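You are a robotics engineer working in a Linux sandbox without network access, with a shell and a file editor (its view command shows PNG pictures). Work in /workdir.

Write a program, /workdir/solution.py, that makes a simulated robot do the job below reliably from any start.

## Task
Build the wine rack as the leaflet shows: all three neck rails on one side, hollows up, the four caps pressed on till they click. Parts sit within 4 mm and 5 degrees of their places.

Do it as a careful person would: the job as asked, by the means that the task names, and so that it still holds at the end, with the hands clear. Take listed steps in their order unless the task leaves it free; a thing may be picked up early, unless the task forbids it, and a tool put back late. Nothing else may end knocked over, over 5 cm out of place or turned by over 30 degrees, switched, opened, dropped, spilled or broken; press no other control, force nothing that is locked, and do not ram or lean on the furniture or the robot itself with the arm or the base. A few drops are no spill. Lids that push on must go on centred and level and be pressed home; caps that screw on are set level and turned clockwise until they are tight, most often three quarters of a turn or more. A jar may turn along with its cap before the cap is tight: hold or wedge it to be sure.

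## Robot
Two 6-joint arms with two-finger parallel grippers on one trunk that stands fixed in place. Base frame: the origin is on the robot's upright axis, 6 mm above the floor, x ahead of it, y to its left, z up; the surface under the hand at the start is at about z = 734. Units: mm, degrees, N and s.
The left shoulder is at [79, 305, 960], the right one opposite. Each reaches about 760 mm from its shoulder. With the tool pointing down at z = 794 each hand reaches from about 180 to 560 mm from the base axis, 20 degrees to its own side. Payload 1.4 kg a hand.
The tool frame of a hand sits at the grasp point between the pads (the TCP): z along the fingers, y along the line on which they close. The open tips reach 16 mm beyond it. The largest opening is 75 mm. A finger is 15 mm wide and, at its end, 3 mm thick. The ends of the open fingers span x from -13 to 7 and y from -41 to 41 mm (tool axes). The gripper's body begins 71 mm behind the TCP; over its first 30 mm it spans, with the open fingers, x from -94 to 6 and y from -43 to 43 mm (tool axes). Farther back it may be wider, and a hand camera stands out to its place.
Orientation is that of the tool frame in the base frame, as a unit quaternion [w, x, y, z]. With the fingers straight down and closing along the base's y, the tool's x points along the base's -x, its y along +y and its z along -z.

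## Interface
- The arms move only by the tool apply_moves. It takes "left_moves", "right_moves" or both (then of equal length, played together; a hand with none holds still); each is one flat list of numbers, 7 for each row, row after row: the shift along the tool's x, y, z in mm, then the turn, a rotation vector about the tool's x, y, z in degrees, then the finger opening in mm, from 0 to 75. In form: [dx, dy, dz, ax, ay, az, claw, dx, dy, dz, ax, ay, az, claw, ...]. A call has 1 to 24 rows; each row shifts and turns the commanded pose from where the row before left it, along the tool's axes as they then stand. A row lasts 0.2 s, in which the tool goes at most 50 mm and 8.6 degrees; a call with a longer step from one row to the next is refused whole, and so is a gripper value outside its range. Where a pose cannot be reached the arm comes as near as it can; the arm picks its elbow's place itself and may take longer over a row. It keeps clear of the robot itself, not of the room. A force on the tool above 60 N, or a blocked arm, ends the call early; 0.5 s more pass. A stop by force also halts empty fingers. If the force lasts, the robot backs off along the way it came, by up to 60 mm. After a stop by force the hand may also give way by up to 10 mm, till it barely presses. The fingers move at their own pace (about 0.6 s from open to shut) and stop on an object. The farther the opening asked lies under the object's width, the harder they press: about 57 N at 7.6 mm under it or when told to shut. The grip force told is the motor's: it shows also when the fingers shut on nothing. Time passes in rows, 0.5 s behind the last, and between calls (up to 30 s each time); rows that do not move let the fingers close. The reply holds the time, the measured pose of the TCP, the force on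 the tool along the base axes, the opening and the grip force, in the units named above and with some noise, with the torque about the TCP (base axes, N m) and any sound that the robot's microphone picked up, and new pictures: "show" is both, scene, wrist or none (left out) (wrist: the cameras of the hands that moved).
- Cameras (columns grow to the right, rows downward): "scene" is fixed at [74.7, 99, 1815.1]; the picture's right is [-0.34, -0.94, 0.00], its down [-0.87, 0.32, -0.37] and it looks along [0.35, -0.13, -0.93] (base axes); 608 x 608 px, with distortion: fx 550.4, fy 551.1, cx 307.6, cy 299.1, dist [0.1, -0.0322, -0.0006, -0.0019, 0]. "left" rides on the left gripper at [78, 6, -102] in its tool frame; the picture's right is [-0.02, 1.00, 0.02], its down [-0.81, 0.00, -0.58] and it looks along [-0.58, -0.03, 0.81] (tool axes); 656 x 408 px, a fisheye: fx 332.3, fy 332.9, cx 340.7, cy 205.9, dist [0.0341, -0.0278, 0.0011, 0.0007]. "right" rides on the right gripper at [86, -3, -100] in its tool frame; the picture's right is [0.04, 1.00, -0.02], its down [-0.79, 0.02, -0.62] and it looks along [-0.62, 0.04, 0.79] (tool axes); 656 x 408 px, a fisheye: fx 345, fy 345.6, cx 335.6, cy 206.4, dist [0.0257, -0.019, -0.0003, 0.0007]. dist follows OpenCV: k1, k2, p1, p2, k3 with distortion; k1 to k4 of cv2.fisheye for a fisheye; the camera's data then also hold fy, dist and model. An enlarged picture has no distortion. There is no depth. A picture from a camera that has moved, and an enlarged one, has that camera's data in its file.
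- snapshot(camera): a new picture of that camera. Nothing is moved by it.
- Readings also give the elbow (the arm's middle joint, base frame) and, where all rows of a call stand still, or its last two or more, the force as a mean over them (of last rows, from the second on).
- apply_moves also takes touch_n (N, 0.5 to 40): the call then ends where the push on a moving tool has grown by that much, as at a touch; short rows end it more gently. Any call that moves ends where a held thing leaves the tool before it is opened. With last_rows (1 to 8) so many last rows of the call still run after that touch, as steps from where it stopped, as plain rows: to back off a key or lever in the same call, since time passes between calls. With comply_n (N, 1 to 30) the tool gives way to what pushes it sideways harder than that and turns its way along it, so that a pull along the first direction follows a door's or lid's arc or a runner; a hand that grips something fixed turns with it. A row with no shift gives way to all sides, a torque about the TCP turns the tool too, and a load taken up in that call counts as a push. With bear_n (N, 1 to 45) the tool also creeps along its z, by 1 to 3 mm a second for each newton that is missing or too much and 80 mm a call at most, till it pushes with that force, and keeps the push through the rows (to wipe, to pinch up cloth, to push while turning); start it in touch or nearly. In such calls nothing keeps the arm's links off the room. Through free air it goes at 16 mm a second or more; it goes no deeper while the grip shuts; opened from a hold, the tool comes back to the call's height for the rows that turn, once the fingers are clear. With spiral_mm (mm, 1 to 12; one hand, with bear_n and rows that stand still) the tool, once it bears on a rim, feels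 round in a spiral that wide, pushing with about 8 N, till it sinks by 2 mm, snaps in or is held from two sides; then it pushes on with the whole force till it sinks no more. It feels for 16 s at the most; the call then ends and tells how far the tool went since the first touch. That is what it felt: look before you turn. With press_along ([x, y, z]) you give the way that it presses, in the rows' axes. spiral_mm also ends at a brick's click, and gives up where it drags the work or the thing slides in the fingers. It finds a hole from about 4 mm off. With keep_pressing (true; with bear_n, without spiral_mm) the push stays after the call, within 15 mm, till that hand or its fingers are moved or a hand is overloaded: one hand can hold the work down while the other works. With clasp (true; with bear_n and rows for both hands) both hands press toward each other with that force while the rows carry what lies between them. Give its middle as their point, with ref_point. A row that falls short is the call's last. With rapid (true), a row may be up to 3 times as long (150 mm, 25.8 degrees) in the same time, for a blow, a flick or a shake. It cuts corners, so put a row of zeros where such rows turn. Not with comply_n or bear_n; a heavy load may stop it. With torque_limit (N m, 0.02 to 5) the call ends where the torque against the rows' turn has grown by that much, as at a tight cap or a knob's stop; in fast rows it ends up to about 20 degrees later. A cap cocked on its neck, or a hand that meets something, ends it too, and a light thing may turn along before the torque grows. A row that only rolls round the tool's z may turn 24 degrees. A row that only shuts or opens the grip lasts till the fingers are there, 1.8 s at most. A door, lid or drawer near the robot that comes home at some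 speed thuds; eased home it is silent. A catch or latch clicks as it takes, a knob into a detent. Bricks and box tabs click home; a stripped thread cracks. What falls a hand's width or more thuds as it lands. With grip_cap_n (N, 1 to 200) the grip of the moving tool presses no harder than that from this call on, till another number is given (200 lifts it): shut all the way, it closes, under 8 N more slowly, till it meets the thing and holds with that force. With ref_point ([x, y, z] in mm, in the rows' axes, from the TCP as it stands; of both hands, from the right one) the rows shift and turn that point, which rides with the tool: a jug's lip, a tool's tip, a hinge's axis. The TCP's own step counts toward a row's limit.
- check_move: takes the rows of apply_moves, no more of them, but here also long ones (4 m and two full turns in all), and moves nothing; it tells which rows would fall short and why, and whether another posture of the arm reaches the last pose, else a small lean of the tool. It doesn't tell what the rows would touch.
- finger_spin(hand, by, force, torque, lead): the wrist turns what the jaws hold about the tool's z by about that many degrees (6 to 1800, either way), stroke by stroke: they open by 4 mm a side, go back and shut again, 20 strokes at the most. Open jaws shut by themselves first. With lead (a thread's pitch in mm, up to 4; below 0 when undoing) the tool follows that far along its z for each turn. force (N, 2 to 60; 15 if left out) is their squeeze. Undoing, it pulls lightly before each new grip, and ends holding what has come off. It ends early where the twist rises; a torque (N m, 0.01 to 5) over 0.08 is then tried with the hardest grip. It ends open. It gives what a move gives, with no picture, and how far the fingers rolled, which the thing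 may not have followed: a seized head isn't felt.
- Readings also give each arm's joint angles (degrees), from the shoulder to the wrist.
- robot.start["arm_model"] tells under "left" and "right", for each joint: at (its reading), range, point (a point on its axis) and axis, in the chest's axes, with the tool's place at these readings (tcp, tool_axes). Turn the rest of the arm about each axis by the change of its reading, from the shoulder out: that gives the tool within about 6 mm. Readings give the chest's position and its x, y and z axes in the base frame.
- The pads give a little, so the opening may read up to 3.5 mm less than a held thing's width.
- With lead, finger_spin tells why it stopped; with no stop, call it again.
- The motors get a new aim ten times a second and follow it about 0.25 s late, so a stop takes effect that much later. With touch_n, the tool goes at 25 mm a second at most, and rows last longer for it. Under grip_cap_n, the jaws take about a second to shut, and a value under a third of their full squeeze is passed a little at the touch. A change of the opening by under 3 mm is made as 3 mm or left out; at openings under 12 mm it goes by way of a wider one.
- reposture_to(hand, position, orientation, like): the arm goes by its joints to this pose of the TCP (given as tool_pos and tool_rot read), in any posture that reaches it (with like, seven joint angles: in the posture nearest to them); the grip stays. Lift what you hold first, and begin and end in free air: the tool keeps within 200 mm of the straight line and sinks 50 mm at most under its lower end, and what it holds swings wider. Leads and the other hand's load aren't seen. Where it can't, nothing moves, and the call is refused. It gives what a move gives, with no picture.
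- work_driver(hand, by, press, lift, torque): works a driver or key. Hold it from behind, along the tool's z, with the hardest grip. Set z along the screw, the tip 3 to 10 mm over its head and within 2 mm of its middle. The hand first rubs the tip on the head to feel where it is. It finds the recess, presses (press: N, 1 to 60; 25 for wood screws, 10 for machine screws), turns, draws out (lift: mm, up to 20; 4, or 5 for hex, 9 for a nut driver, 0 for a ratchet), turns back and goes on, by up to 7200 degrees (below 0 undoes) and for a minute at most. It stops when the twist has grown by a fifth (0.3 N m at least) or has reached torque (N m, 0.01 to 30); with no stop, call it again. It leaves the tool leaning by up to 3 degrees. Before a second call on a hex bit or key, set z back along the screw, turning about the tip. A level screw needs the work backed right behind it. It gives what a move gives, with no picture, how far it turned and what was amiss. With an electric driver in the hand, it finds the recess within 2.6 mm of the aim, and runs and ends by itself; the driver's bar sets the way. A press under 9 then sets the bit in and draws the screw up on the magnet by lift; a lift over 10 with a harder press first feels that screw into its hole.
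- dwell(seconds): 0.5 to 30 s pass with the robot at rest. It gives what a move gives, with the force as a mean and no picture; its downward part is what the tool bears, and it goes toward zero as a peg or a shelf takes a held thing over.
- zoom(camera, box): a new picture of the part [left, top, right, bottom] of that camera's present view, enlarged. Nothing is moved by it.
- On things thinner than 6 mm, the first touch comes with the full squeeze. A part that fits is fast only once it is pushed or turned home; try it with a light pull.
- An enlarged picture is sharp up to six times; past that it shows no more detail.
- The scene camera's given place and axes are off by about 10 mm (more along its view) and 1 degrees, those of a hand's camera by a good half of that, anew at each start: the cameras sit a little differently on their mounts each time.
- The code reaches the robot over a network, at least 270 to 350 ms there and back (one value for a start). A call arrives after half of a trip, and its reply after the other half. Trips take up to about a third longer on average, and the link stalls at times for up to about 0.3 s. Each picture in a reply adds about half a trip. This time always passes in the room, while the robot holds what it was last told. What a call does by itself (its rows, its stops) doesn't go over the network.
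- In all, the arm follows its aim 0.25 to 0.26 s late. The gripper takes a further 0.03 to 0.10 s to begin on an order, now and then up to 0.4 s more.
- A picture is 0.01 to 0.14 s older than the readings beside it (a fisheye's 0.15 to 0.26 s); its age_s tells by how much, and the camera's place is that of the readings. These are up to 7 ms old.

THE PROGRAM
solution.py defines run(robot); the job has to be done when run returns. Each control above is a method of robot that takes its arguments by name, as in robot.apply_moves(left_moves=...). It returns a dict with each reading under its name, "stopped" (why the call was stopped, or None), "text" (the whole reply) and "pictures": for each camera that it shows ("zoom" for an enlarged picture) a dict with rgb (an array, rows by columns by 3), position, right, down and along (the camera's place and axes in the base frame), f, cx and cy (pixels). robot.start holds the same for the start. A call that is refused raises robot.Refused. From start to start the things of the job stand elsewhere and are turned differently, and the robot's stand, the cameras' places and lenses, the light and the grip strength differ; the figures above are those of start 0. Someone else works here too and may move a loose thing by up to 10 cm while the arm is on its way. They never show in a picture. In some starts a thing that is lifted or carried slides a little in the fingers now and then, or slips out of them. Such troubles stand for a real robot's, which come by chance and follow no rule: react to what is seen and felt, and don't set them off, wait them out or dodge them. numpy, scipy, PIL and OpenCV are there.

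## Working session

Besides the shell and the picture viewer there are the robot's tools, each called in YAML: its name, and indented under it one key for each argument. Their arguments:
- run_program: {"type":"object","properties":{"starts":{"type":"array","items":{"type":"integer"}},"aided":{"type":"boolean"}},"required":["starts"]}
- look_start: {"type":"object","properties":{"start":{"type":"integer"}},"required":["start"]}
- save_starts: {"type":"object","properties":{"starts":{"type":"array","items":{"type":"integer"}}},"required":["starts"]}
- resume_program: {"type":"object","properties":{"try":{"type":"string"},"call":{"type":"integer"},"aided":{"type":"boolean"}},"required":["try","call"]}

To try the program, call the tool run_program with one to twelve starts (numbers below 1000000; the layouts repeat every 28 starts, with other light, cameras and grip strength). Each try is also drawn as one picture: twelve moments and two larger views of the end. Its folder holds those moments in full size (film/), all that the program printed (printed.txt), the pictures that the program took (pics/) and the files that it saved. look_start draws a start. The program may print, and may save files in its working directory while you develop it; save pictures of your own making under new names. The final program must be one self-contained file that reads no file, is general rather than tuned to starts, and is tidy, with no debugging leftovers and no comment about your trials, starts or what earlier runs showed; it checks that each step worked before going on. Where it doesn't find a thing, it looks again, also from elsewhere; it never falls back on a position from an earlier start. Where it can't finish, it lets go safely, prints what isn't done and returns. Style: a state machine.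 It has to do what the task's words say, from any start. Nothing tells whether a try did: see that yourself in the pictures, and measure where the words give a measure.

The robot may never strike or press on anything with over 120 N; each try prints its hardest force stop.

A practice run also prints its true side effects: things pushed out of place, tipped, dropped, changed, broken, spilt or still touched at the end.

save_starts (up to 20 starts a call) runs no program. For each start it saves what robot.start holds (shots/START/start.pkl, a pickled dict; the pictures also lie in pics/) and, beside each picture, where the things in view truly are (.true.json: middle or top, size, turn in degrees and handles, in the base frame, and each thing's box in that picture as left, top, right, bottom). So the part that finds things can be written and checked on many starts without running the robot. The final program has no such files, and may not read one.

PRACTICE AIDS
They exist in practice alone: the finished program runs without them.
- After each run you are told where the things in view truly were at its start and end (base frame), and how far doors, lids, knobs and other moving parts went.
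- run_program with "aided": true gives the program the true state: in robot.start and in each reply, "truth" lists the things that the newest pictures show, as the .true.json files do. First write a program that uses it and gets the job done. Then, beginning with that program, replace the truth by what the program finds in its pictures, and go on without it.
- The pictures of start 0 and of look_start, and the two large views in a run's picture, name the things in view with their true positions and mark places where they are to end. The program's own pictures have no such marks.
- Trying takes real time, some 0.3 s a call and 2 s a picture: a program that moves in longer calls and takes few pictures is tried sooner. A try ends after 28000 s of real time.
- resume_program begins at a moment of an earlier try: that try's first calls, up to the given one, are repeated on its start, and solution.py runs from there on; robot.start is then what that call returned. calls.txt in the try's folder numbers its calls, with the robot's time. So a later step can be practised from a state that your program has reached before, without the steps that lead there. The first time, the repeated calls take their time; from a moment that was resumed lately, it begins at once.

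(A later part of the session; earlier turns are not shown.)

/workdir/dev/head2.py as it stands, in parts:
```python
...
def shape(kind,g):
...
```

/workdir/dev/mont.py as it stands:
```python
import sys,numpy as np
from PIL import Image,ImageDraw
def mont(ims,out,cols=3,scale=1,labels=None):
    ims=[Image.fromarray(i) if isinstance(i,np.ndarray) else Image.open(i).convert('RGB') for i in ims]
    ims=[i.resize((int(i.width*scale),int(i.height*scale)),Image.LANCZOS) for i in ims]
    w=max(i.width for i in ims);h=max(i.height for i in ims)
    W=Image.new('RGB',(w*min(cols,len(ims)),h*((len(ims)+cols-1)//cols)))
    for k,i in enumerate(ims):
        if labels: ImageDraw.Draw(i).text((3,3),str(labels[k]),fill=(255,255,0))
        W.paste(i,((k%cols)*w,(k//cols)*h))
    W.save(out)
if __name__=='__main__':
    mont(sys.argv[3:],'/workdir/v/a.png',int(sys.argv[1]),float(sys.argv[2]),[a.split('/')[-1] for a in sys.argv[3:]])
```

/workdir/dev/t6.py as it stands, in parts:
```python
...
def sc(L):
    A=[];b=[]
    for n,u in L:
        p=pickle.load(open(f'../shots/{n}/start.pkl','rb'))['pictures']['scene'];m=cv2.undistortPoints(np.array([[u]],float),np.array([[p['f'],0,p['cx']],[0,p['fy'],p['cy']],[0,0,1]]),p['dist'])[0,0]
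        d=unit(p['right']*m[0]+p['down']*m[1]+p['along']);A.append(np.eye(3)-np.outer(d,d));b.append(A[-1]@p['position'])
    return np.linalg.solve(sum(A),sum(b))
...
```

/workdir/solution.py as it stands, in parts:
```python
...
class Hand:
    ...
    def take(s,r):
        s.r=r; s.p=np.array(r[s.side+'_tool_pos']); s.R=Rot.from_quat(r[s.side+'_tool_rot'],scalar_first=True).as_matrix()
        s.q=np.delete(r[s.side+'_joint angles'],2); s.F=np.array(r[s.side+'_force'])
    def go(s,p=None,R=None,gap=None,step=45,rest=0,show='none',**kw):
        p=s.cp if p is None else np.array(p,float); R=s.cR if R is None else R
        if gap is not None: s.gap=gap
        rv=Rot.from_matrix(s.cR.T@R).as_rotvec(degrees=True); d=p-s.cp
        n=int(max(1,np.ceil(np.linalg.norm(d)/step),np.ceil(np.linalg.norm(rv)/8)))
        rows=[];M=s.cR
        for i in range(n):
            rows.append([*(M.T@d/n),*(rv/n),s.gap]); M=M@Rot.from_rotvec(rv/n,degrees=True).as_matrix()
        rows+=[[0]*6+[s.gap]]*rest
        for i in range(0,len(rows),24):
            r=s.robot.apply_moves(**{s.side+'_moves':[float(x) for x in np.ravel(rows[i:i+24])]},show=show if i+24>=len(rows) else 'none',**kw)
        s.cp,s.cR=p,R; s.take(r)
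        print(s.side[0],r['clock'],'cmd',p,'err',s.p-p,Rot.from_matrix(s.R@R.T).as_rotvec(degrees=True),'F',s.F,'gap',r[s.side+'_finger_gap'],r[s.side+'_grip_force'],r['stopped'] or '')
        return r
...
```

View /workdir/v/a.png

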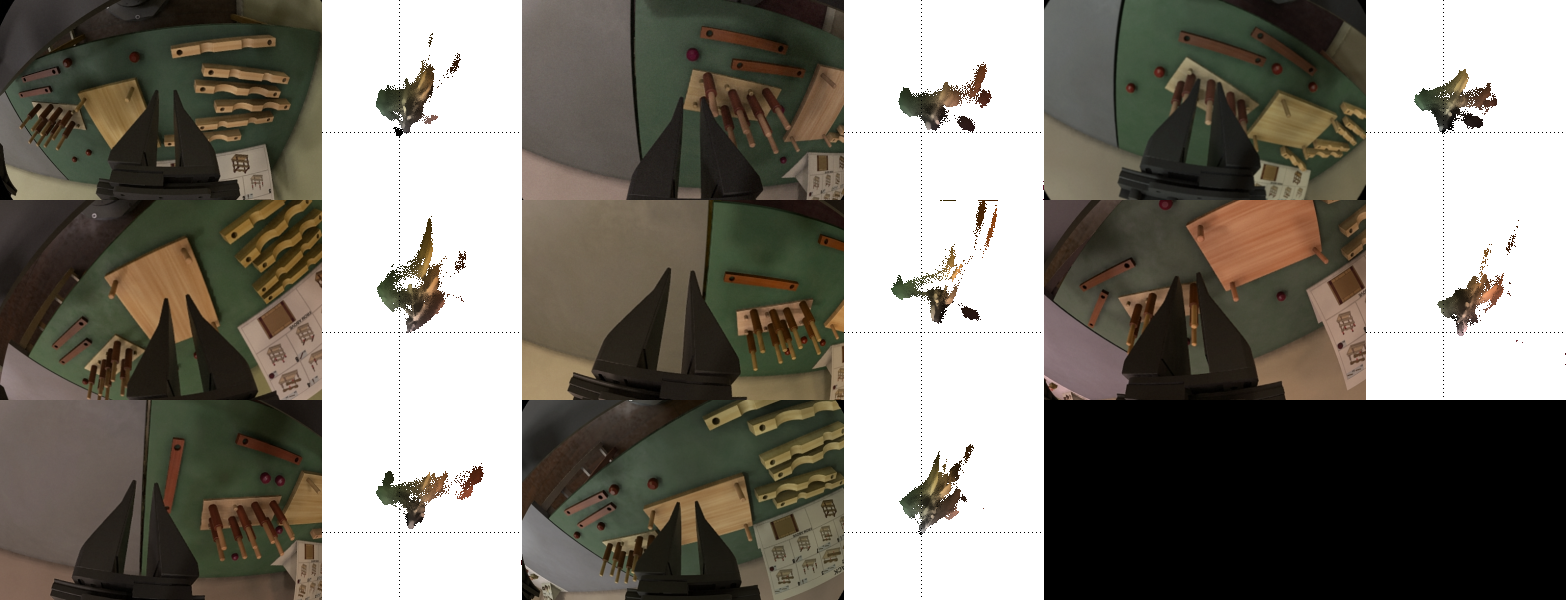

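```bash
mkdir -p /workdir/src; cd /workdir
cat > dev/build.py <<'E'
import glob,sys
src='\n\n'.join(open(f).read().strip('\n')+'\n' for f in sorted(glob.glob('/workdir/src/*.py')))
open('/workdir/dev/sol.py','w').write(src)
if len(sys.argv)>1:
    tail=''.join('\n\n'+open(f'/workdir/dev/{"debug_tail" if a=="dbg" else a}.py').read() for a in sys.argv[1:] if a!='final')
    open('/workdir/solution.py','w').write(src+tail)
E
cat > src/00_head.py <<'E'
"""Builds the wine rack of the leaflet with two soft arms and their hand cameras.

Outlines of the parts are fitted to the hand cameras' pictures. One Kalman filter holds
the places of all parts together with the errors of the arms' own readings, so every
picture sharpens both. A state machine (Job) works through the leaflet part by part.
Units are mm, degrees and N; poses are 4 x 4 matrices in the robot's base frame.
"""
import itertools
from dataclasses import dataclass
from functools import cached_property

import cv2
import numpy as np
from scipy import ndimage
from scipy.sparse.csgraph import dijkstra
from scipy.spatial.transform import Rotation
E
cat > src/10_geometry.py <<'E'
# ---------------------------------------------------------------- rigid motions

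X, Y, Z = np.eye(3)
RAD = np.pi / 180
inv = np.linalg.inv


def norm(v):
    return np.linalg.norm(v, axis=-1)


def unit(v):
    return v / (norm(v)[..., None] + 1e-12)


def wrap(angle):
    return (angle + 180) % 360 - 180


def shift(x=0., y=0., z=0.):
    """Translation; arrays give a stack of poses."""
    p = np.stack(np.broadcast_arrays(x, y, z), -1)
    T = np.tile(np.eye(4), p.shape[:-1] + (1, 1))
    T[..., :3, 3] = p
    return T


def turn(axis, angle):
    """Rotation about 'x', 'y' or 'z'; an array of angles gives a stack of poses."""
    i, j = {'x': (1, 2), 'y': (2, 0), 'z': (0, 1)}[axis]
    c, s = np.cos(np.radians(angle)), np.sin(np.radians(angle))
    T = np.tile(np.eye(4), np.shape(angle) + (1, 1))
    T[..., i, i], T[..., i, j], T[..., j, i], T[..., j, j] = c, -s, s, c
    return T


def twist(v):
    """Pose from a shift and a rotation vector."""
    T = shift(*v[:3])
    T[:3, :3] = Rotation.from_rotvec(v[3:], degrees=True).as_matrix()
    return T


def untwist(T):
    return np.r_[T[:3, 3], Rotation.from_matrix(T[:3, :3]).as_rotvec(degrees=True)]


def carry(T, points):
    """The points moved by a pose, or by each of a stack of poses."""
    origin = T[:3, 3] if T.ndim == 2 else T[..., None, :3, 3]
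    return np.asarray(points, float) @ np.swapaxes(T[..., :3, :3], -1, -2) + origin


def heading(T):
    return np.degrees(np.arctan2(T[..., 1, 0], T[..., 0, 0]))


def adjoint(T):
    """Maps a small motion in the frame T (mm, degrees) to a screw of the base frame."""
    R, A = T[:3, :3], np.zeros((6, 6))
    A[:3, :3], A[3:, 3:] = R, R * RAD
    A[:3, 3:] = np.cross(T[:3, 3], R.T).T * RAD
    return A


def grid(*axes):
    """All combinations of the given values, as one flat array for each axis."""
    return [a.ravel() for a in np.meshgrid(*axes, indexing='ij')]


# ---------------------------------------------------------------- arm kinematics

SIDES = {'left': 1, 'right': -1}
FOOT = {side: np.array([60., 300 * sign, 960]) for side, sign in SIDES.items()}
SHOULDER, UPPER_ARM, FOREARM, CRANK, WRIST = 20., 264., 252.24, 13.76, 74.
TOOL = np.array([44., 0, 166.3])
JOINT_LOW = np.array([-148., -88, 27, -88, -88, -118])
JOINT_HIGH = np.array([148., 118, 175, 88, 88, 118])


def joints_for(side, T):
    """Joint angles that put the tool at T; NaN where the arm is too short."""
    wrist = T[..., :3, 3] - T[..., :3, :3] @ TOOL - FOOT[side]
    azimuth = np.degrees(np.arctan2(wrist[..., 1], wrist[..., 0]))
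    L = turn('z', -azimuth) @ T
    pitch = np.arctan2(L[..., 0, 2], L[..., 2, 2]) % (2 * np.pi)
    c, s = np.cos(pitch), np.sin(pitch)
    sway = np.arcsin(np.clip(L[..., 1, 2], -1, 1))
    roll = np.arctan2(s * L[..., 2, 1] - c * L[..., 0, 1], c * L[..., 0, 0] - s * L[..., 2, 0])
    r, z = norm(wrist[..., :2]) - SHOULDER - WRIST * s, wrist[..., 2] - WRIST * c
    cosine = (r * r + z * z - UPPER_ARM ** 2 - FOREARM ** 2) / (2 * UPPER_ARM * FOREARM)
    bend = np.arccos(np.where(np.abs(cosine) <= 1, cosine, np.nan))
    lift = np.arctan2(r, z) - np.arctan2(FOREARM * np.sin(bend), UPPER_ARM + FOREARM * np.cos(bend))
    elbow = bend + CRANK * RAD
    return np.degrees(np.stack([azimuth * RAD, lift, elbow, pitch - lift - elbow, -sway, roll], -1))


def links_at(side, q):
    """The frames of the six joints and of the tool for the joint angles q."""
    q = np.moveaxis(q, -1, 0)
    steps = [shift(*FOOT[side]) @ turn('z', q[0]), shift(SHOULDER) @ turn('y', q[1]),
             shift(z=UPPER_ARM) @ turn('y', q[2] - CRANK), shift(z=FOREARM) @ turn('y', q[3] + CRANK),
             shift(z=WRIST) @ turn('x', q[4]), turn('z', q[5]), shift(*TOOL)]
    return list(itertools.accumulate(steps, np.matmul))


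def joint_axes(links):
    """A point on the axis of each joint, and the directions of these axes."""
    return (np.array([T[:3, 3] for T in links[:6]]),
            np.array([T[:3, i] for T, i in zip(links, (2, 1, 1, 1, 0, 2))]))


def joint_room(side, T):
    """Degrees left to the nearest joint limit with the tool at T; negative if out of reach."""
    q = joints_for(side, T)
    return np.nan_to_num(np.minimum(q - JOINT_LOW, JOINT_HIGH - q).min(-1), nan=-90)


def tool_pose(x, y, z, yaw=0., tilt=0.):
    """Fingers down, the camera looking toward yaw, then the tips swung that way by tilt."""
    return shift(x, y, z) @ turn('z', yaw) @ turn('y', 180 - tilt)
E
cat > src/20_shapes.py <<'E'
# ---------------------------------------------------------------- shapes
# An edge is sampled in short pieces: [middle, direction times length, normal, normal].
# The normals are those of the two faces that meet there, times the faces' widths.

def straight_edge(a, b, normal_1, normal_2, step=6):
    a, b = np.asarray(a, float), np.asarray(b, float)
    n = max(1, round(norm(b - a) / step))
    return [[a + (i + .5) / n * (b - a), (b - a) / n, normal_1, normal_2] for i in range(n)]


def round_edge(centre, radius, normal_1, normal_2, n=18):
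    """A level circle; its normals are given as (outward, upward)."""
    spokes = turn('z', np.arange(n) * 360 / n)[:, :3, 0]
    return [[centre + radius * u, np.cross(Z, u) * 2 * np.pi * radius / n,
             normal_1[0] * u + normal_1[1] * Z, normal_2[0] * u + normal_2[1] * Z] for u in spokes]


def outside(excess):
    """Signed distance to a box, from a point's excess over it along each axis."""
    return norm(np.maximum(excess, 0)) + np.minimum(excess.max(-1), 0)


class Bar:
    """A flat-bottomed solid along x whose top follows the heights zs."""

    def __init__(self, xs, zs, width):
        self.xs, self.zs = np.array(xs, float), np.array(zs, float)
        self.low = np.array([xs[0], -width / 2, 0])
        self.high = np.array([xs[-1], width / 2, max(zs)])
        corners = np.c_[np.r_[xs[0], xs, xs[-1]], np.zeros(len(xs) + 2), np.r_[0, zs, 0]]
        sides = np.roll(corners, -1, 0) - corners
        normals, half = np.cross(sides, Y), width / 2 * Y
        self.edges = []
        for i, (corner, side, normal) in enumerate(zip(corners, sides, normals)):
            for out in (half, -half):
                self.edges += straight_edge(corner + out, corner + side + out,
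                                            unit(normal) * width, unit(out) * min(zs))
            if unit(normal) @ unit(normals[i - 1]) < .85:
                self.edges += straight_edge(corner - half, corner + half, unit(normal) * min(zs),
                                            unit(normals[i - 1]) * min(zs), 4 + width / 100)

    def hides(self, points, rays, reach):
        a, b = (self.low - points) / rays, (self.high - points) / rays
        enter = np.maximum(np.minimum(a, b).max(1), 1)
        leave = np.minimum(np.maximum(a, b).min(1), reach)
        hit = enter < leave
        inner = points[hit, None] + rays[hit, None] * np.linspace(enter[hit], leave[hit], 9).T[..., None]
        hit[hit] = (inner[..., 2] < np.interp(inner[..., 0], self.xs, self.zs)).any(1)
        return hit

    def distance(self, points):
        return outside(np.maximum(self.low - points, points - self.high))


class Rod:
    """An upright round solid with a profile of (radius, height) that narrows at the top."""

    def __init__(self, profile, x=0, y=0, facets=24):
        self.axis, profile = np.array([x, y, 0.]), np.array(profile, float)
        (self.radius, self.bottom), self.shoulder, self.top = profile[0], profile[1, 1], profile[-1, 1]
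        sides = np.diff(profile, axis=0)
        normals = np.vstack([[0, -20], np.c_[sides[:, 1], -sides[:, 0]], [0, profile[-1, 0]]])
        self.edges = []
        for (radius, z), below, above in zip(profile, normals, normals[1:]):
            self.edges += round_edge(self.axis + z * Z, radius, below, above)
        for a, b, normal in zip(profile, profile[1:], unit(normals[1:]) / 100):
            for angle in np.arange(facets) * 360 / facets:
                here, before, after = (np.array([turn('z', angle + k * 180 / facets)[:3, 0], Z])
                                       for k in (0, -1, 1))
                self.edges += straight_edge(self.axis + a @ here, self.axis + b @ here,
                                            normal @ before, normal @ after, 5)

    def hides(self, points, rays, reach):
        points = points - self.axis
        a, b = (self.bottom - points[:, 2]) / rays[:, 2], (self.shoulder - points[:, 2]) / rays[:, 2]
        enter, leave = np.maximum(np.minimum(a, b), .7), np.minimum(np.maximum(a, b), reach)
        nearest = np.clip(-(points * rays)[:, :2].sum(1) / (rays ** 2)[:, :2].sum(1), enter, leave)
        return (enter < leave) & (norm((points + rays * nearest[:, None])[:, :2]) < .98 * self.radius)

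    def distance(self, points):
        z = points[..., 2]
        return outside(np.stack([norm((points - self.axis)[..., :2]) - self.radius,
                                 np.maximum(self.bottom - z, z - self.top)], -1))


class Shape:
    """A part at its nominal size; the origin is the middle of its underside."""

    def __init__(self, size, solids, holes=()):
        self.size, self.solids = np.array(size, float), solids
        rims = [round_edge(np.array([x, 0, size[2] - 1.2]), 6.2, (0, 8), (0, 8)) for x in holes]
        self.edges = np.concatenate([solid.edges for solid in solids] + rims)


PEG_X, PEG_Y, PEG_RADIUS, PEG_LENGTH = 112., 80., 6., 58.
BOARD, RAIL, SLEEVE, TIE, CAP = 18., 34., 70., 12., 22.
CORNERS = [(i * PEG_X, j * PEG_Y) for i in (-1, 1) for j in (-1, 1)]


def peg(foot, x=0, y=0):
    top = foot + PEG_LENGTH
    return Rod([(PEG_RADIUS, foot), (PEG_RADIUS, top - 1.8), (PEG_RADIUS - 1.8, top)], x, y)


def rail(radius, depth):
    """A rail with two round hollows of this radius and depth."""
    x = radius * np.sin(np.linspace(-1, 1, 11) * np.arccos(1 - depth / radius))
    z = RAIL - depth + radius - np.sqrt(radius ** 2 - x ** 2)
    bar = Bar(np.r_[-130, x - 50, x + 50, 130], np.r_[RAIL, z, z, RAIL], 22)
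    return Shape((260, 22, RAIL), [bar], (-PEG_X, PEG_X))


SHAPES = {
    'base': Shape((270, 194, BOARD), [Bar((-134.5, 134.5), (17.5, 17.5), 193)]
                  + [peg(BOARD, x, y) for x, y in CORNERS]),
    'neck rail': rail(17, 10),
    'bottle rail': rail(40, 16),
    'upright': Shape((22, 22, SLEEVE + PEG_LENGTH),
                     [Rod([(10.9, 0), (10.9, SLEEVE - 1), (9.9, SLEEVE)]), peg(SLEEVE)]),
    'side tie': Shape((194, 22, TIE), [Bar((-97, 97), (TIE, TIE), 22)], (-PEG_Y, PEG_Y)),
    'cap': Shape((26, 26, CAP), [Rod([(12.9, 0), (12.9, 15.5), (6, CAP)])]),
}
RAILS = ('neck rail', 'bottle rail')
ROUND = ('upright', 'cap')
KIT = {'base': 1, 'neck rail': 3, 'bottle rail': 3, 'upright': 8, 'side tie': 2, 'cap': 4}

# The shelf that the arms stand on.
SHELF, SHELF_PLACE = Bar((-140, 156), (60, 60), 920), np.array([0, 0, 812.])

# Cross-sections of a finger in the tool frame: z, front x, rear x, thickness.
FINGER = np.array([[16, 6.5, -5, 3], [-11.4, 5.5, -23.2, 8.2], [-52, 4.5, -50, 25.5], [-90, 4.5, -75, 25.5]])


def finger_corners(sign, gap):
    """For each cross-section: inner front, inner rear, outer rear and outer front corner."""
    return np.array([[(x, sign * (gap / 2 + y), z) for x, y in ((front, 0), (rear, 0), (rear, thick), (front, thick))]
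                     for z, front, rear, thick in FINGER])


def finger_edges(gap):
    edges = []
    for sign in (-1, 1):
        tip, knee, root, _ = finger_corners(sign, gap)
        for corner, normals in ((1, (-sign * Y, Z - X)), (3, (X, sign * Y + .3 * Z))):
            for a, b in ((tip, knee), (knee, (knee + root) / 2)):
                edges += straight_edge(a[corner], b[corner], *np.array(normals) / 100, 3)[1:-1]
    return np.array(edges)
E
cat > src/30_view.py <<'E'
# ---------------------------------------------------------------- pictures

def read_pose(reply, side):
    T = shift(*reply[side + '_tool_pos'])
    T[:3, :3] = Rotation.from_quat(np.roll(reply[side + '_tool_rot'], -1)).as_matrix()
    return T


class View:
    """A picture of a hand camera, with the hand's readings at that time."""

    def __init__(self, side, picture, reply):
        self.side, self.rgb = side, picture['rgb']
        self.reading, self.gap = read_pose(reply, side), reply[side + '_finger_gap']
        self.focal = np.array([picture['f'], picture.get('fy', picture['f'])])
        self.centre = np.array([picture['cx'], picture['cy']])
        self.size = np.array(self.rgb.shape[1::-1])
        self.fisheye = np.r_[picture['dist'][::-1], 1] if picture.get('model') == 'fisheye' else None
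        self.pose = shift(*picture['position'])
        self.pose[:3, :3] = Rotation.from_matrix(
            np.c_[picture['right'], picture['down'], picture['along']]).as_matrix()
        self.open = np.ones(self.rgb.shape[:2], bool)

    def pixels(self, points):
        """Where points of the camera's frame show in the picture."""
        if self.fisheye is None:
            return points[..., :2] / np.maximum(points[..., 2:], 1) * self.focal + self.centre
        r = norm(points[..., :2]) + 1e-9
        angle = np.minimum(np.arctan2(r, points[..., 2]), 1.5)
        stretch = angle * np.polyval(self.fisheye, angle ** 2) / r
        return points[..., :2] * stretch[..., None] * self.focal + self.centre

    def project(self, points):
        return self.pixels(carry(inv(self.pose), points))

    def lookup(self, image, uv, *layer):
        """Values of a map over the picture at the pixels uv; zero outside."""
        inside = ((uv >= 0) & (uv <= self.size - 1)).all(-1)
        i = np.clip(uv + .5, 0, self.size - 1).astype(int)
        return image[(*layer, i[..., 1], i[..., 0])] * inside

    def mask_hand(self, mount, margin):
        """Closes the pixels that show the hand itself or lie outside the lens."""
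        closed = np.zeros(self.open.shape, np.uint8)
        half = max(45, self.gap / 2 + 27)
        pieces = [np.transpose(grid((6, -90), (-half, half), (-62, -95)))]
        for sign in (-1, 1):
            corners = finger_corners(sign, self.gap)
            pieces += [corners[i:i + 2].reshape(-1, 3) for i in range(3)]
        for corners in pieces:
            points = np.linspace(corners[:, None], corners[None], 5).reshape(-1, 3)
            uv = np.clip(self.pixels(carry(inv(mount), points)), -2e4, 2e4)
            cv2.fillConvexPoly(closed, cv2.convexHull(uv.round().astype(np.int32)), 1)
        if self.fisheye is not None:
            regions, _ = ndimage.label(self.rgb.max(2) < 6)
            closed[np.isin(regions, regions[[0, 0, -1, -1], [0, -1, 0, -1]]) & (regions > 0)] = 1
        self.open = cv2.distanceTransform(1 - closed, cv2.DIST_L2, 3) > margin * self.focal[0] / 130
        self.open[:3] = self.open[-3:] = self.open[:, :3] = self.open[:, -3:] = False

    @cached_property
    def colour(self):
        """Brightness and two colour differences, weighted for finding edges."""
        r, g, b = np.moveaxis(self.rgb.astype(np.float32), 2, 0)
        return np.dstack([.35 * r + .5 * g + .15 * b, 1.5 * (r - g), .7 * (g - b)])

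    @cached_property
    def redness(self):
        smooth = cv2.GaussianBlur(self.rgb.astype(np.float32), (0, 0), .8) + 6
        return np.log(smooth[..., 0] / smooth[..., 1])

    @cached_property
    def edge_maps(self):
        """How well each pixel lies on an edge of each of 8 directions: sharp, and smeared."""
        smooth = cv2.GaussianBlur(self.colour, (0, 0), .7)
        gx, gy = cv2.Sobel(smooth, -1, 1, 0) / 8, cv2.Sobel(smooth, -1, 0, 1) / 8
        xx, xy, yy = (gx * gx).sum(2), (gx * gy).sum(2), (gy * gy).sum(2)
        sharp, smeared, width = [], [], max(2, self.focal[0] / 250)
        for c, s in turn('z', np.arange(8) * 22.5)[:, :2, 0].astype(np.float32):
            along = np.abs(c * c * xx + 2 * c * s * xy + s * s * yy)
            edge = np.maximum(np.sqrt(np.abs(xx + yy - along)) - 1.5 * np.sqrt(along), 0) ** 2
            edge = (255 * edge / (edge + 16)).astype(np.uint8) * self.open
            sharp.append(edge)
            smeared.append(cv2.GaussianBlur(cv2.dilate(cv2.blur(edge, (2, 2)), np.ones((5, 5))), (0, 0), width))
        return np.array(sharp), np.array(smeared)

    def edge_support(self, uv, direction, smeared=False):
        layer = np.round(np.arctan2(direction[..., 1], direction[..., 0]) * 8 / np.pi).astype(int) % 8
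        return self.lookup(self.edge_maps[smeared], uv, layer) / 255

    def edges_across(self, uv, direction, reach, keep=5):
        """The clearest edges on a line across each outline piece: offsets, and trust from 0 to 1."""
        normal = direction[:, ::-1] * (-1, 1)
        steps = np.arange(-reach - 2, reach + 2.1, .5)
        line = uv[:, None] + steps[:, None] * normal[:, None]
        spacing = max(1, self.focal[0] / 500)
        profile = np.mean([cv2.remap(self.colour, (line + k * spacing * direction[:, None]).astype(np.float32), None,
                                     cv2.INTER_CUBIC, borderMode=cv2.BORDER_REPLICATE) for k in range(-2, 3)], 0)
        slope = 2 * norm(ndimage.gaussian_filter1d(profile, 1.4, axis=1, order=1))
        before, here, after = slope[:, 3:-5], slope[:, 4:-4], slope[:, 5:-3]
        peak = (here > before) & (here >= after) & (here > 1.5)
        offset = steps[4:-4] + peak * .25 * (before - after) / np.minimum(before - 2 * here + after, -1e-6)
        best = np.argsort(-(peak * here), axis=1)[:, :keep]
        trust = peak * here ** 2 / (here ** 2 + 20)
        return np.take_along_axis(offset, best, 1), np.take_along_axis(trust, best, 1)


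def visible_pieces(edges, eyes, focal):
    """Which edge pieces show from each eye (in the shape's frame), and which of them bound it."""
    a, b = (eyes @ edges[:, k].T - (edges[:, 0] * edges[:, k]).sum(1) for k in (2, 3))
    bounding = a * b < 0
    return bounding | (np.minimum(a, b) * focal > 2.5 * (eyes ** 2).sum(-1)[..., None]), bounding


def hidden_by(solids, eye, points):
    """Which points lie behind the solids, all in the solids' frame."""
    rays, reach = unit(eye - points) + 1e-9, norm(eye - points)
    return np.any([solid.hides(points, rays, reach) for solid in solids], 0)
E
cat > src/40_world.py <<'E'
# ---------------------------------------------------------------- the estimate of the world

TABLE_HEIGHT = 735.
SCALE, TABLE = 0, 1

# What is unknown about each arm, with its spread before any picture is taken.
ARM_UNKNOWNS = {
    'offset': [.7, 1, 1.8, 2.5, 2.2, 1.5],      # of each joint's reading
    'sag': [.1, .3, .6, .8],                    # of joints 2 to 5, degrees for each N m
    'play': [.11],                              # of joint 1, which no weight holds to one side
    'foot': [1.5, 1.5, 1.5, .4, .4, 0],
    'tool': [.7, .7, 1, .3, .3, 0],
    'mount': [5, 5, 8, .6, .6, .6],             # of the camera
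    'drift': [.4, .4, .4, .08, .08, .08],       # whatever else changes with the posture
}
FADING = {'play': 40, 'drift': 200}             # mm of travel after which these are new
LINK_WEIGHTS = np.array([13.7, 9.8, 4.9, 9.8])


@dataclass(eq=False)
class Part:
    kind: str
    states: slice
    holder: object = 'table'    # 'table', the side of a hand, or the base
    anchor: np.ndarray = None   # the pose in the holder's frame, which the states correct


@dataclass
class Outline:
    """The edge pieces that a picture should show, one row for each."""
    owner: np.ndarray       # index of the part; the fingers come last
    uv: np.ndarray
    direction: np.ndarray
    length: np.ndarray      # pixels
    bounding: np.ndarray
    jacobian: np.ndarray    # of uv by the states


class World:
    """Kalman filter over the kit's scale, the table's height, the arms' errors and the parts' poses."""

    def __init__(self, readings):
        self.x, self.cov = np.zeros(0), np.zeros((0, 0))
        self.extend([.05, 12])
        self.arm = {side: {name: self.extend(spread) for name, spread in ARM_UNKNOWNS.items()} for side in SIDES}
        self.first_spread = self.cov.copy()
        self.readings, self.mounts, self.parts = dict(readings), {}, []
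        self.random = np.random.default_rng(0)

    def extend(self, spread):
        n = len(self.x)
        self.x, self.cov = np.r_[self.x, np.zeros(len(spread))], np.pad(self.cov, (0, len(spread)))
        self.cov[n:, n:] = np.diag(np.square(spread))
        return slice(n, len(self.x))

    @property
    def scale(self):
        return 1 + self.x[SCALE]

    @property
    def table(self):
        return TABLE_HEIGHT + self.x[TABLE]

    def moved(self, side, reading):
        """Takes a hand's new reading; errors that belong to the old posture fade."""
        step = untwist(inv(self.readings[side]) @ reading)
        self.readings[side] = reading
        for name, travel in FADING.items():
            states, keep = self.arm[side][name], np.exp(-(norm(step[:3]) + 3 * norm(step[3:])) / travel)
            self.x[states] *= keep
            self.cov[states] *= keep
            self.cov[:, states] *= keep
            self.cov[states, states] += np.diag(np.square(ARM_UNKNOWNS[name])) * (1 - keep ** 2)

    def hand_frame(self, side, reading):
        """The true pose of a tool that reads so, and its screw for each state."""
        arm, J = self.arm[side], np.zeros((6, len(self.x)))
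        points, axes = joint_axes(links_at(side, joints_for(side, reading)))
        masses = np.array([points[1:3].mean(0), points[2:4].mean(0), points[4], points[4] + 60 * axes[5]])
        torque = np.array([-LINK_WEIGHTS[j - 1:] @ np.cross(axes[j], masses[j - 1:] - points[j])[:, 2] / 1000
                           for j in range(1, 5)])
        error = self.x[arm['offset']] + np.r_[self.x[arm['play']], self.x[arm['sag']] * torque, 0]
        foot = shift(*FOOT[side])
        T = foot @ twist(self.x[arm['foot']]) @ inv(foot)
        for point, R in zip(points, Rotation.from_rotvec(axes * error[:, None] * RAD).as_matrix()):
            T = T @ np.r_[np.c_[R, point - R @ point], [[0, 0, 0, 1]]]
        T = T @ reading @ twist(self.x[arm['tool']] + self.x[arm['drift']])
        screws = np.c_[np.cross(points, axes), axes].T * RAD
        J[:, arm['offset']], J[:, arm['play']], J[:, arm['sag']] = screws, screws[:, :1], screws[:, 1:5] * torque
        J[:, arm['foot']] = adjoint(foot)
        J[:, arm['tool']] = J[:, arm['drift']] = adjoint(T)
        return T, J

    def hand(self, side):
        return self.hand_frame(side, self.readings[side])[0]

    def reading_for(self, side, pose):
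        """What a hand has to read in order to be truly at this pose."""
        reading = pose
        for _ in range(4):
            if np.isfinite(joints_for(side, reading)).all():
                reading = reading @ inv(self.hand_frame(side, reading)[0]) @ pose
        return reading

    def mount(self, side):
        return self.mounts[side] @ twist(self.x[self.arm[side]['mount']])

    def part_frame(self, part):
        """The pose of a part, and its screw for each state."""
        anchor = part.anchor.copy()
        if part.holder == 'table':
            T, J = shift(z=self.table), np.zeros((6, len(self.x)))
            J[2, TABLE] = 1
        elif part.holder in SIDES:
            T, J = self.hand_frame(part.holder, self.readings[part.holder])
        else:
            T, J = self.part_frame(part.holder)
            J[:3, SCALE] += T[:3, :3] @ anchor[:3, 3]
            anchor[:3, 3] *= self.scale
        T = T @ anchor @ twist(self.x[part.states])
        J[:, part.states] = adjoint(T)
        return T, J

    def pose(self, part):
        return self.part_frame(part)[0]

    def add(self, kind, pose, spread):
        part = Part(kind, self.extend([0] * 6))
        self.parts.append(part)
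        self.lay(part, pose, spread)
        return part

    def lay(self, part, pose, spread):
        self.attach(part, 'table', shift(z=-self.table) @ pose)
        self.loosen(part, spread)

    def attach(self, part, holder, anchor):
        part.holder, part.anchor = holder, anchor
        self.x[part.states] = self.cov[part.states] = self.cov[:, part.states] = 0

    def loosen(self, part, spread, frame=None):
        """The part may have moved by this spread: along the base's axes, or in the given frame."""
        pose = self.pose(part)
        A = inv(adjoint(pose)) @ adjoint(shift(*pose[:3, 3]) if frame is None else frame) * spread
        self.cov[part.states, part.states] += A @ A.T

    def pin(self, states):
        """Takes these states as exact, which fixes the frame that all else is told in."""
        link = self.cov[:, states]
        self.cov -= link @ np.linalg.pinv(link[states], 1e-9) @ link.T

    def in_shape(self, part):
        """The map from the base frame into the part's nominal shape."""
        return np.diag([*[1 / self.scale] * 3, 1]) @ inv(self.pose(part))

    def hidden(self, eye, points):
        hidden = hidden_by([SHELF], eye - SHELF_PLACE, points - SHELF_PLACE)
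        for part in self.parts:
            T = self.in_shape(part)
            hidden |= hidden_by(SHAPES[part.kind].solids, carry(T, eye), carry(T, points))
        return hidden

    def outline(self, view):
        """Puts the view at its estimated pose and lists the edges that it should show."""
        hand, by_hand = self.hand_frame(view.side, view.reading)
        view.pose = hand @ self.mount(view.side)
        eye, by_camera = view.pose[:3, 3], by_hand.copy()
        by_camera[:, self.arm[view.side]['mount']] = adjoint(view.pose)
        bodies = [(SHAPES[part.kind].edges, self.scale, *self.part_frame(part)) for part in self.parts]
        if view.gap > 35:
            bodies.append((finger_edges(view.gap), 1, hand, by_hand))
        rows = []
        for index, (edges, scale, T, _) in enumerate(bodies):
            shown, bounding = visible_pieces(edges, carry(inv(T), eye) / scale, view.focal[0])
            arm, piece = np.moveaxis(edges[shown, :2] @ T[:3, :3].T, 1, 0)
            rows.append(np.c_[np.full(len(arm), index), bounding[shown], T[:3, 3] + scale * arm, scale * piece,
                              arm * (index < len(self.parts))])
        rows = np.concatenate(rows)
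        rows[:, 4] = np.maximum(rows[:, 4], self.table + 1)     # the foot of a part is lost in its shadow
        keep = view.lookup(view.open, view.project(rows[:, 2:5]))
        keep[keep] = ~self.hidden(eye, rows[keep, 2:5])
        rows = rows[keep | (rows[:, 0] == len(self.parts))]
        owner, points = rows[:, 0].astype(int), rows[:, 2:5]
        uv = view.project(points)
        by_point = np.stack([view.project(points + .01 * axis) - uv for axis in (X, Y, Z)], -1) * 100
        piece = (by_point @ rows[:, 5:8, None])[..., 0]
        by_screw = np.concatenate([by_point, np.cross(points[:, None], by_point)], -1)
        jacobian = np.zeros((len(uv), 2, len(self.x)))
        for index, body in enumerate(bodies):
            jacobian[owner == index] = by_screw[owner == index] @ (body[3] - by_camera)
        jacobian[..., SCALE] += (by_point @ rows[:, 8:11, None])[..., 0]
        return Outline(owner, uv, unit(piece), norm(piece), rows[:, 1] > 0, jacobian)

    def rough_fit(self, view, outline):
        """Searches the likely states for those that lay the outline on edges of the picture."""
        weight = outline.length * (.3 + outline.bounding)
        weight /= np.sqrt(np.bincount(outline.owner, weight))[outline.owner]
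        pieces = self.random.choice(len(weight), 300, p=weight / weight.sum())
        J = outline.jacobian[pieces].reshape(-1, len(self.x))
        values, vectors = np.linalg.eigh(self.cov)
        root = vectors * np.sqrt(np.maximum(values, 0))
        root = root @ np.linalg.svd(J @ root, full_matrices=False)[2][:12].T
        best = np.zeros((1, 12))
        for width in (1.3, .7, .4, .25, .15, .08):
            tries = best[self.random.integers(len(best), size=800)] + width * self.random.normal(size=(800, 12))
            tries = np.r_[best, tries]
            uv = outline.uv[pieces] + (tries @ (J @ root).T).reshape(len(tries), -1, 2)
            score = view.edge_support(uv, outline.direction[pieces], True).mean(1) - .002 * (tries ** 2).sum(1)
            best = tries[np.argsort(-score)[:20]]
        self.x = self.x + root @ best[0]

    def observe(self, view):
        """Fits the states to a picture. Gives, for each part, its outline's length and the share found."""
        self.moved(view.side, view.reading)
        self.mounts.setdefault(view.side, inv(view.reading) @ view.pose)
        mount = self.arm[view.side]['mount']
        view.mask_hand(self.mount(view.side), 1.5 if self.cov[mount, mount][0, 0] < 4 else -1)
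        prior, information, blur = self.x.copy(), np.zeros_like(self.cov), None
        for final in (2, .8, .6, .6):
            outline = self.outline(view)
            if len(outline.uv) < 10:
                break
            if blur is None:
                spread = np.sqrt(((outline.jacobian[::3] @ self.cov) * outline.jacobian[::3]).sum((1, 2)))
                blur = np.clip(np.percentile(spread, 98) * .7, 1, view.focal[0] / 100)
                if blur > view.focal[0] / 140:
                    self.rough_fit(view, outline)
                    view.mask_hand(self.mount(view.side), 1.5)
                    outline = self.outline(view)
            information = self.settle(view, outline, prior, blur, min(blur, final))
            blur = min(blur, final)
        self.cov = np.linalg.solve(np.eye(len(prior)) + self.cov @ information, self.cov)
        self.cov = (self.cov + self.cov.T) / 2
        return self.agreement(view)

    def settle(self, view, outline, prior, first_blur, last_blur):
        """Draws the outline onto the edges near it, ever more choosily. Gives the information gained."""
        offset, trust = view.edges_across(outline.uv, outline.direction, round(2.5 * first_blur + 1))
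        J = np.einsum('ni,nij->nj', outline.direction[:, ::-1] * (-1, 1), outline.jacobian)
        used = np.flatnonzero(J.any(0))
        J, start, link = J[:, used], self.x[used], self.cov[:, used]
        worth = np.minimum(outline.length, 12) * (.5 + .5 * outline.bounding) / 5
        worth /= np.sqrt(1 + np.bincount(outline.owner, worth) / 100)[outline.owner]
        for blur in np.geomspace(first_blur, last_blur, 6):
            near = trust * np.exp(-.5 * ((offset - (J @ (self.x[used] - start))[:, None]) / blur) ** 2)
            total = near.sum(1) + 1e-9
            weight = worth * total / (total + .25) * min(1, 1.5 / blur) ** 2
            H = J.T @ (J * weight[:, None])
            pull = J.T @ (weight * (near * offset).sum(1) / total) + H @ (start - prior[used])
            self.x = prior + link @ np.linalg.solve(np.eye(len(used)) + H @ link[used], pull)
        information = np.zeros_like(self.cov)
        information[np.ix_(used, used)] = H
        return information

    def agreement(self, view):
        """For each part: the pixels of outline that the picture should show, and the share that it does."""
        outline, n = self.outline(view), len(self.parts) + 1
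        if not len(outline.uv):
            return {part: (0, 0) for part in self.parts}
        offset, trust = view.edges_across(outline.uv, outline.direction, 3)
        found = ((np.abs(offset) < .6 + view.focal[0] / 800) & (trust > .25)).any(1)
        weight = outline.length * (.5 + .5 * outline.bounding)
        length, good = np.bincount(outline.owner, weight, n), np.bincount(outline.owner, weight * found, n)
        return {part: (length[i], good[i] / max(length[i], 1)) for i, part in enumerate(self.parts)}
E
cd dev; python3 build.py; cat > tools.py <<'E'
import os
os.environ['OMP_NUM_THREADS']=os.environ['OPENBLAS_NUM_THREADS']='1'
from sol import *
import pickle,json,time,sys
from mont import mont
np.set_printoptions(suppress=True,precision=2,linewidth=200)
KIND={'wine rack base':'base','rack upright':'upright'}
def truth(n):
    T={}
    for c in ['scene','left','right']:
        for t in json.load(open(f'/workdir/shots/{n%28}/pics/000_{c}.true.json'))['things']: T[(t['name'],tuple(t['centre']))]=t
    T=list(T.values())
    s=np.mean([t['size'][0]/SHAPES[KIND.get(t['name'],t['name'])].size[0] for t in T if 'upr' not in t['name']])
    return [(KIND.get(t['name'],t['name']),shift(*t['centre'][:2],t['foot_top_z'][0])@turn('z',t['yaw'])) for t in T],s
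def drawo(rgb,uv,d,z=1.5,gamma=.7):
    im=cv2.resize((255*(rgb/255.)**gamma).astype(np.uint8),None,fx=z,fy=z,interpolation=cv2.INTER_CUBIC)
    for u,t in zip(uv,d):
        a,b=((u-t*.7+.5)*z-.5)*16,((u+t*.7+.5)*z-.5)*16
        cv2.line(im,tuple(a.astype(int)),tuple(b.astype(int)),(0,255,255),1,cv2.LINE_AA,4)
    return im
def draw(w,v,z=1.5):
    o=w.outline(v);return drawo(v.rgb,o.uv,o.direction,z)
def load(path):
    st,D=pickle.load(open(f'/workdir/runs/{path}/data.pkl','rb'))
    return st,[View(d[0],d[1]['pictures'][d[0]],d[1]) for d in D if d[0] in d[1]['pictures']]
E
cat > t8.py <<'E'
from tools import *
ims=[]
for n in (12,8):
    st,V=load(f'007_start{n}');parts,s=truth(n)
    w=World({h:read_pose(st,h) for h in SIDES});w.x[TABLE]=parts[0][1][2,3]-TABLE_HEIGHT;w.pin([TABLE])
    for k,T in parts: w.add(k,T,[.5,.5,.5*(k=='upright'),0,0,.5])
    for i,v in enumerate(V[:44]):
        t=time.time();w.moved(v.side,v.reading);H=w.hand(v.side);a=w.observe(v);L=np.array(list(a.values()))
        if i%22 in(0,1,2,3,5,10,20): print(i,round(time.time()-t,2),untwist(inv(H)@w.hand(v.side)),round(L[:,0]@L[:,1]/L[:,0].sum(),2),round(w.scale,4),round(s,4))
    print([w.x[w.arm[h]['mount']] for h in SIDES])
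E
python3 t8.py
```

```text
0 0.23 [-2.27 -0.    1.76  2.06  0.8  -2.59] 0.96 0.9673 0.9654
1 0.23 [ 0.7   1.07 -0.99 -0.18 -0.08  0.23] 0.96 0.9675 0.9654
2 0.19 [-2.2   0.26 -0.69  0.19 -0.33 -0.1 ] 0.99 0.9669 0.9654
3 0.09 [-0.48 -0.01  0.55  0.05 -0.15  0.15] 0.98 0.9663 0.9654
5 0.15 [ 0.15  0.19 -0.16  0.12 -0.16  0.29] 0.94 0.9658 0.9654
10 0.13 [-0.    0.71 -0.34 -0.05 -0.02  0.04] 0.92 0.9661 0.9654
20 0.15 [-0.    0.32  0.07  0.02 -0.05  0.06] 0.94 0.9658 0.9654
22 0.28 [ 3.34  4.17 18.21 -1.43 -0.87  1.94] 0.96 0.9657 0.9654
23 0.2 [ 2.65 -5.96 -1.37 -0.09  0.99 -0.64] 0.93 0.9656 0.9654
24 0.11 [ 1.7  -1.41 -3.51  0.01 -0.31  0.04] 0.97 0.9656 0.9654
25 0.11 [-4.37  3.32  2.62  0.13 -0.36  0.02] 0.98 0.9655 0.9654
27 0.09 [-1.17  0.02  1.02  0.08  0.12 -0.11] 0.93 0.9655 0.9654
32 0.1 [-1.03  0.63  1.   -0.05  0.14  0.02] 0.95 0.9655 0.9654
42 0.11 [ 0.48 -0.71  0.01  0.1   0.1   0.19] 0.96 0.9656 0.9654
[array([-1.36,  6.37, -6.34, -0.37,  0.04, -0.21]), array([-5.65, -4.14, -4.13,  0.19,  2.95, -0.9 ])]
0 0.22 [ 1.    2.72 -2.24 -2.23 -1.86  0.93] 0.96 1.0452 1.0424
1 0.23 [ 1.36  0.72  2.61 -0.11  0.08  0.23] 0.95 1.0436 1.0424
2 0.13 [-0.24 -0.8  -0.18  0.01 -0.21  0.03] 0.94 1.0436 1.0424
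3 0.09 [ 0.46 -0.07  0.   -0.09  0.02  0.15] 0.92 1.0438 1.0424
5 0.12 [-1.2  -0.09  0.75  0.   -0.13  0.14] 0.97 1.0436 1.0424
10 0.13 [ 0.43 -1.03 -0.38 -0.01 -0.07  0.12] 0.93 1.0434 1.0424
20 0.11 [-1.08 -0.45  0.27 -0.08 -0.07 -0.14] 0.94 1.0432 1.0424
22 0.23 [-1.17 -3.79 -0.91  1.91 -2.58 -0.58] 0.98 1.0431 1.0424
23 0.22 [ 1.33  1.74 -7.04 -1.11 -0.21 -0.03] 0.98 1.043 1.0424
24 0.1 [-0.33 -0.56 -1.1   0.09  0.03 -0.08] 0.96 1.0431 1.0424
25 0.11 [ 0.2  -3.24  0.02  0.09 -0.03  0.23] 0.97 1.043 1.0424
27 0.11 [-0.79  0.07 -0.13 -0.01 -0.11 -0.17] 0.93 1.043 1.0424
32 0.08 [-1.55 -1.99  1.02  0.2  -0.08  0.08] 0.95 1.0432 1.0424
42 0.11 [-0.47 -0.48  0.07  0.05  0.02  0.18] 0.95 1.0432 1.0424
[array([-2.25, -0.91,  4.13,  0.  , -0.03,  0.28]), array([ 7.54,  0.92, -1.69,  0.42,  0.3 ,  0.  ])]
```

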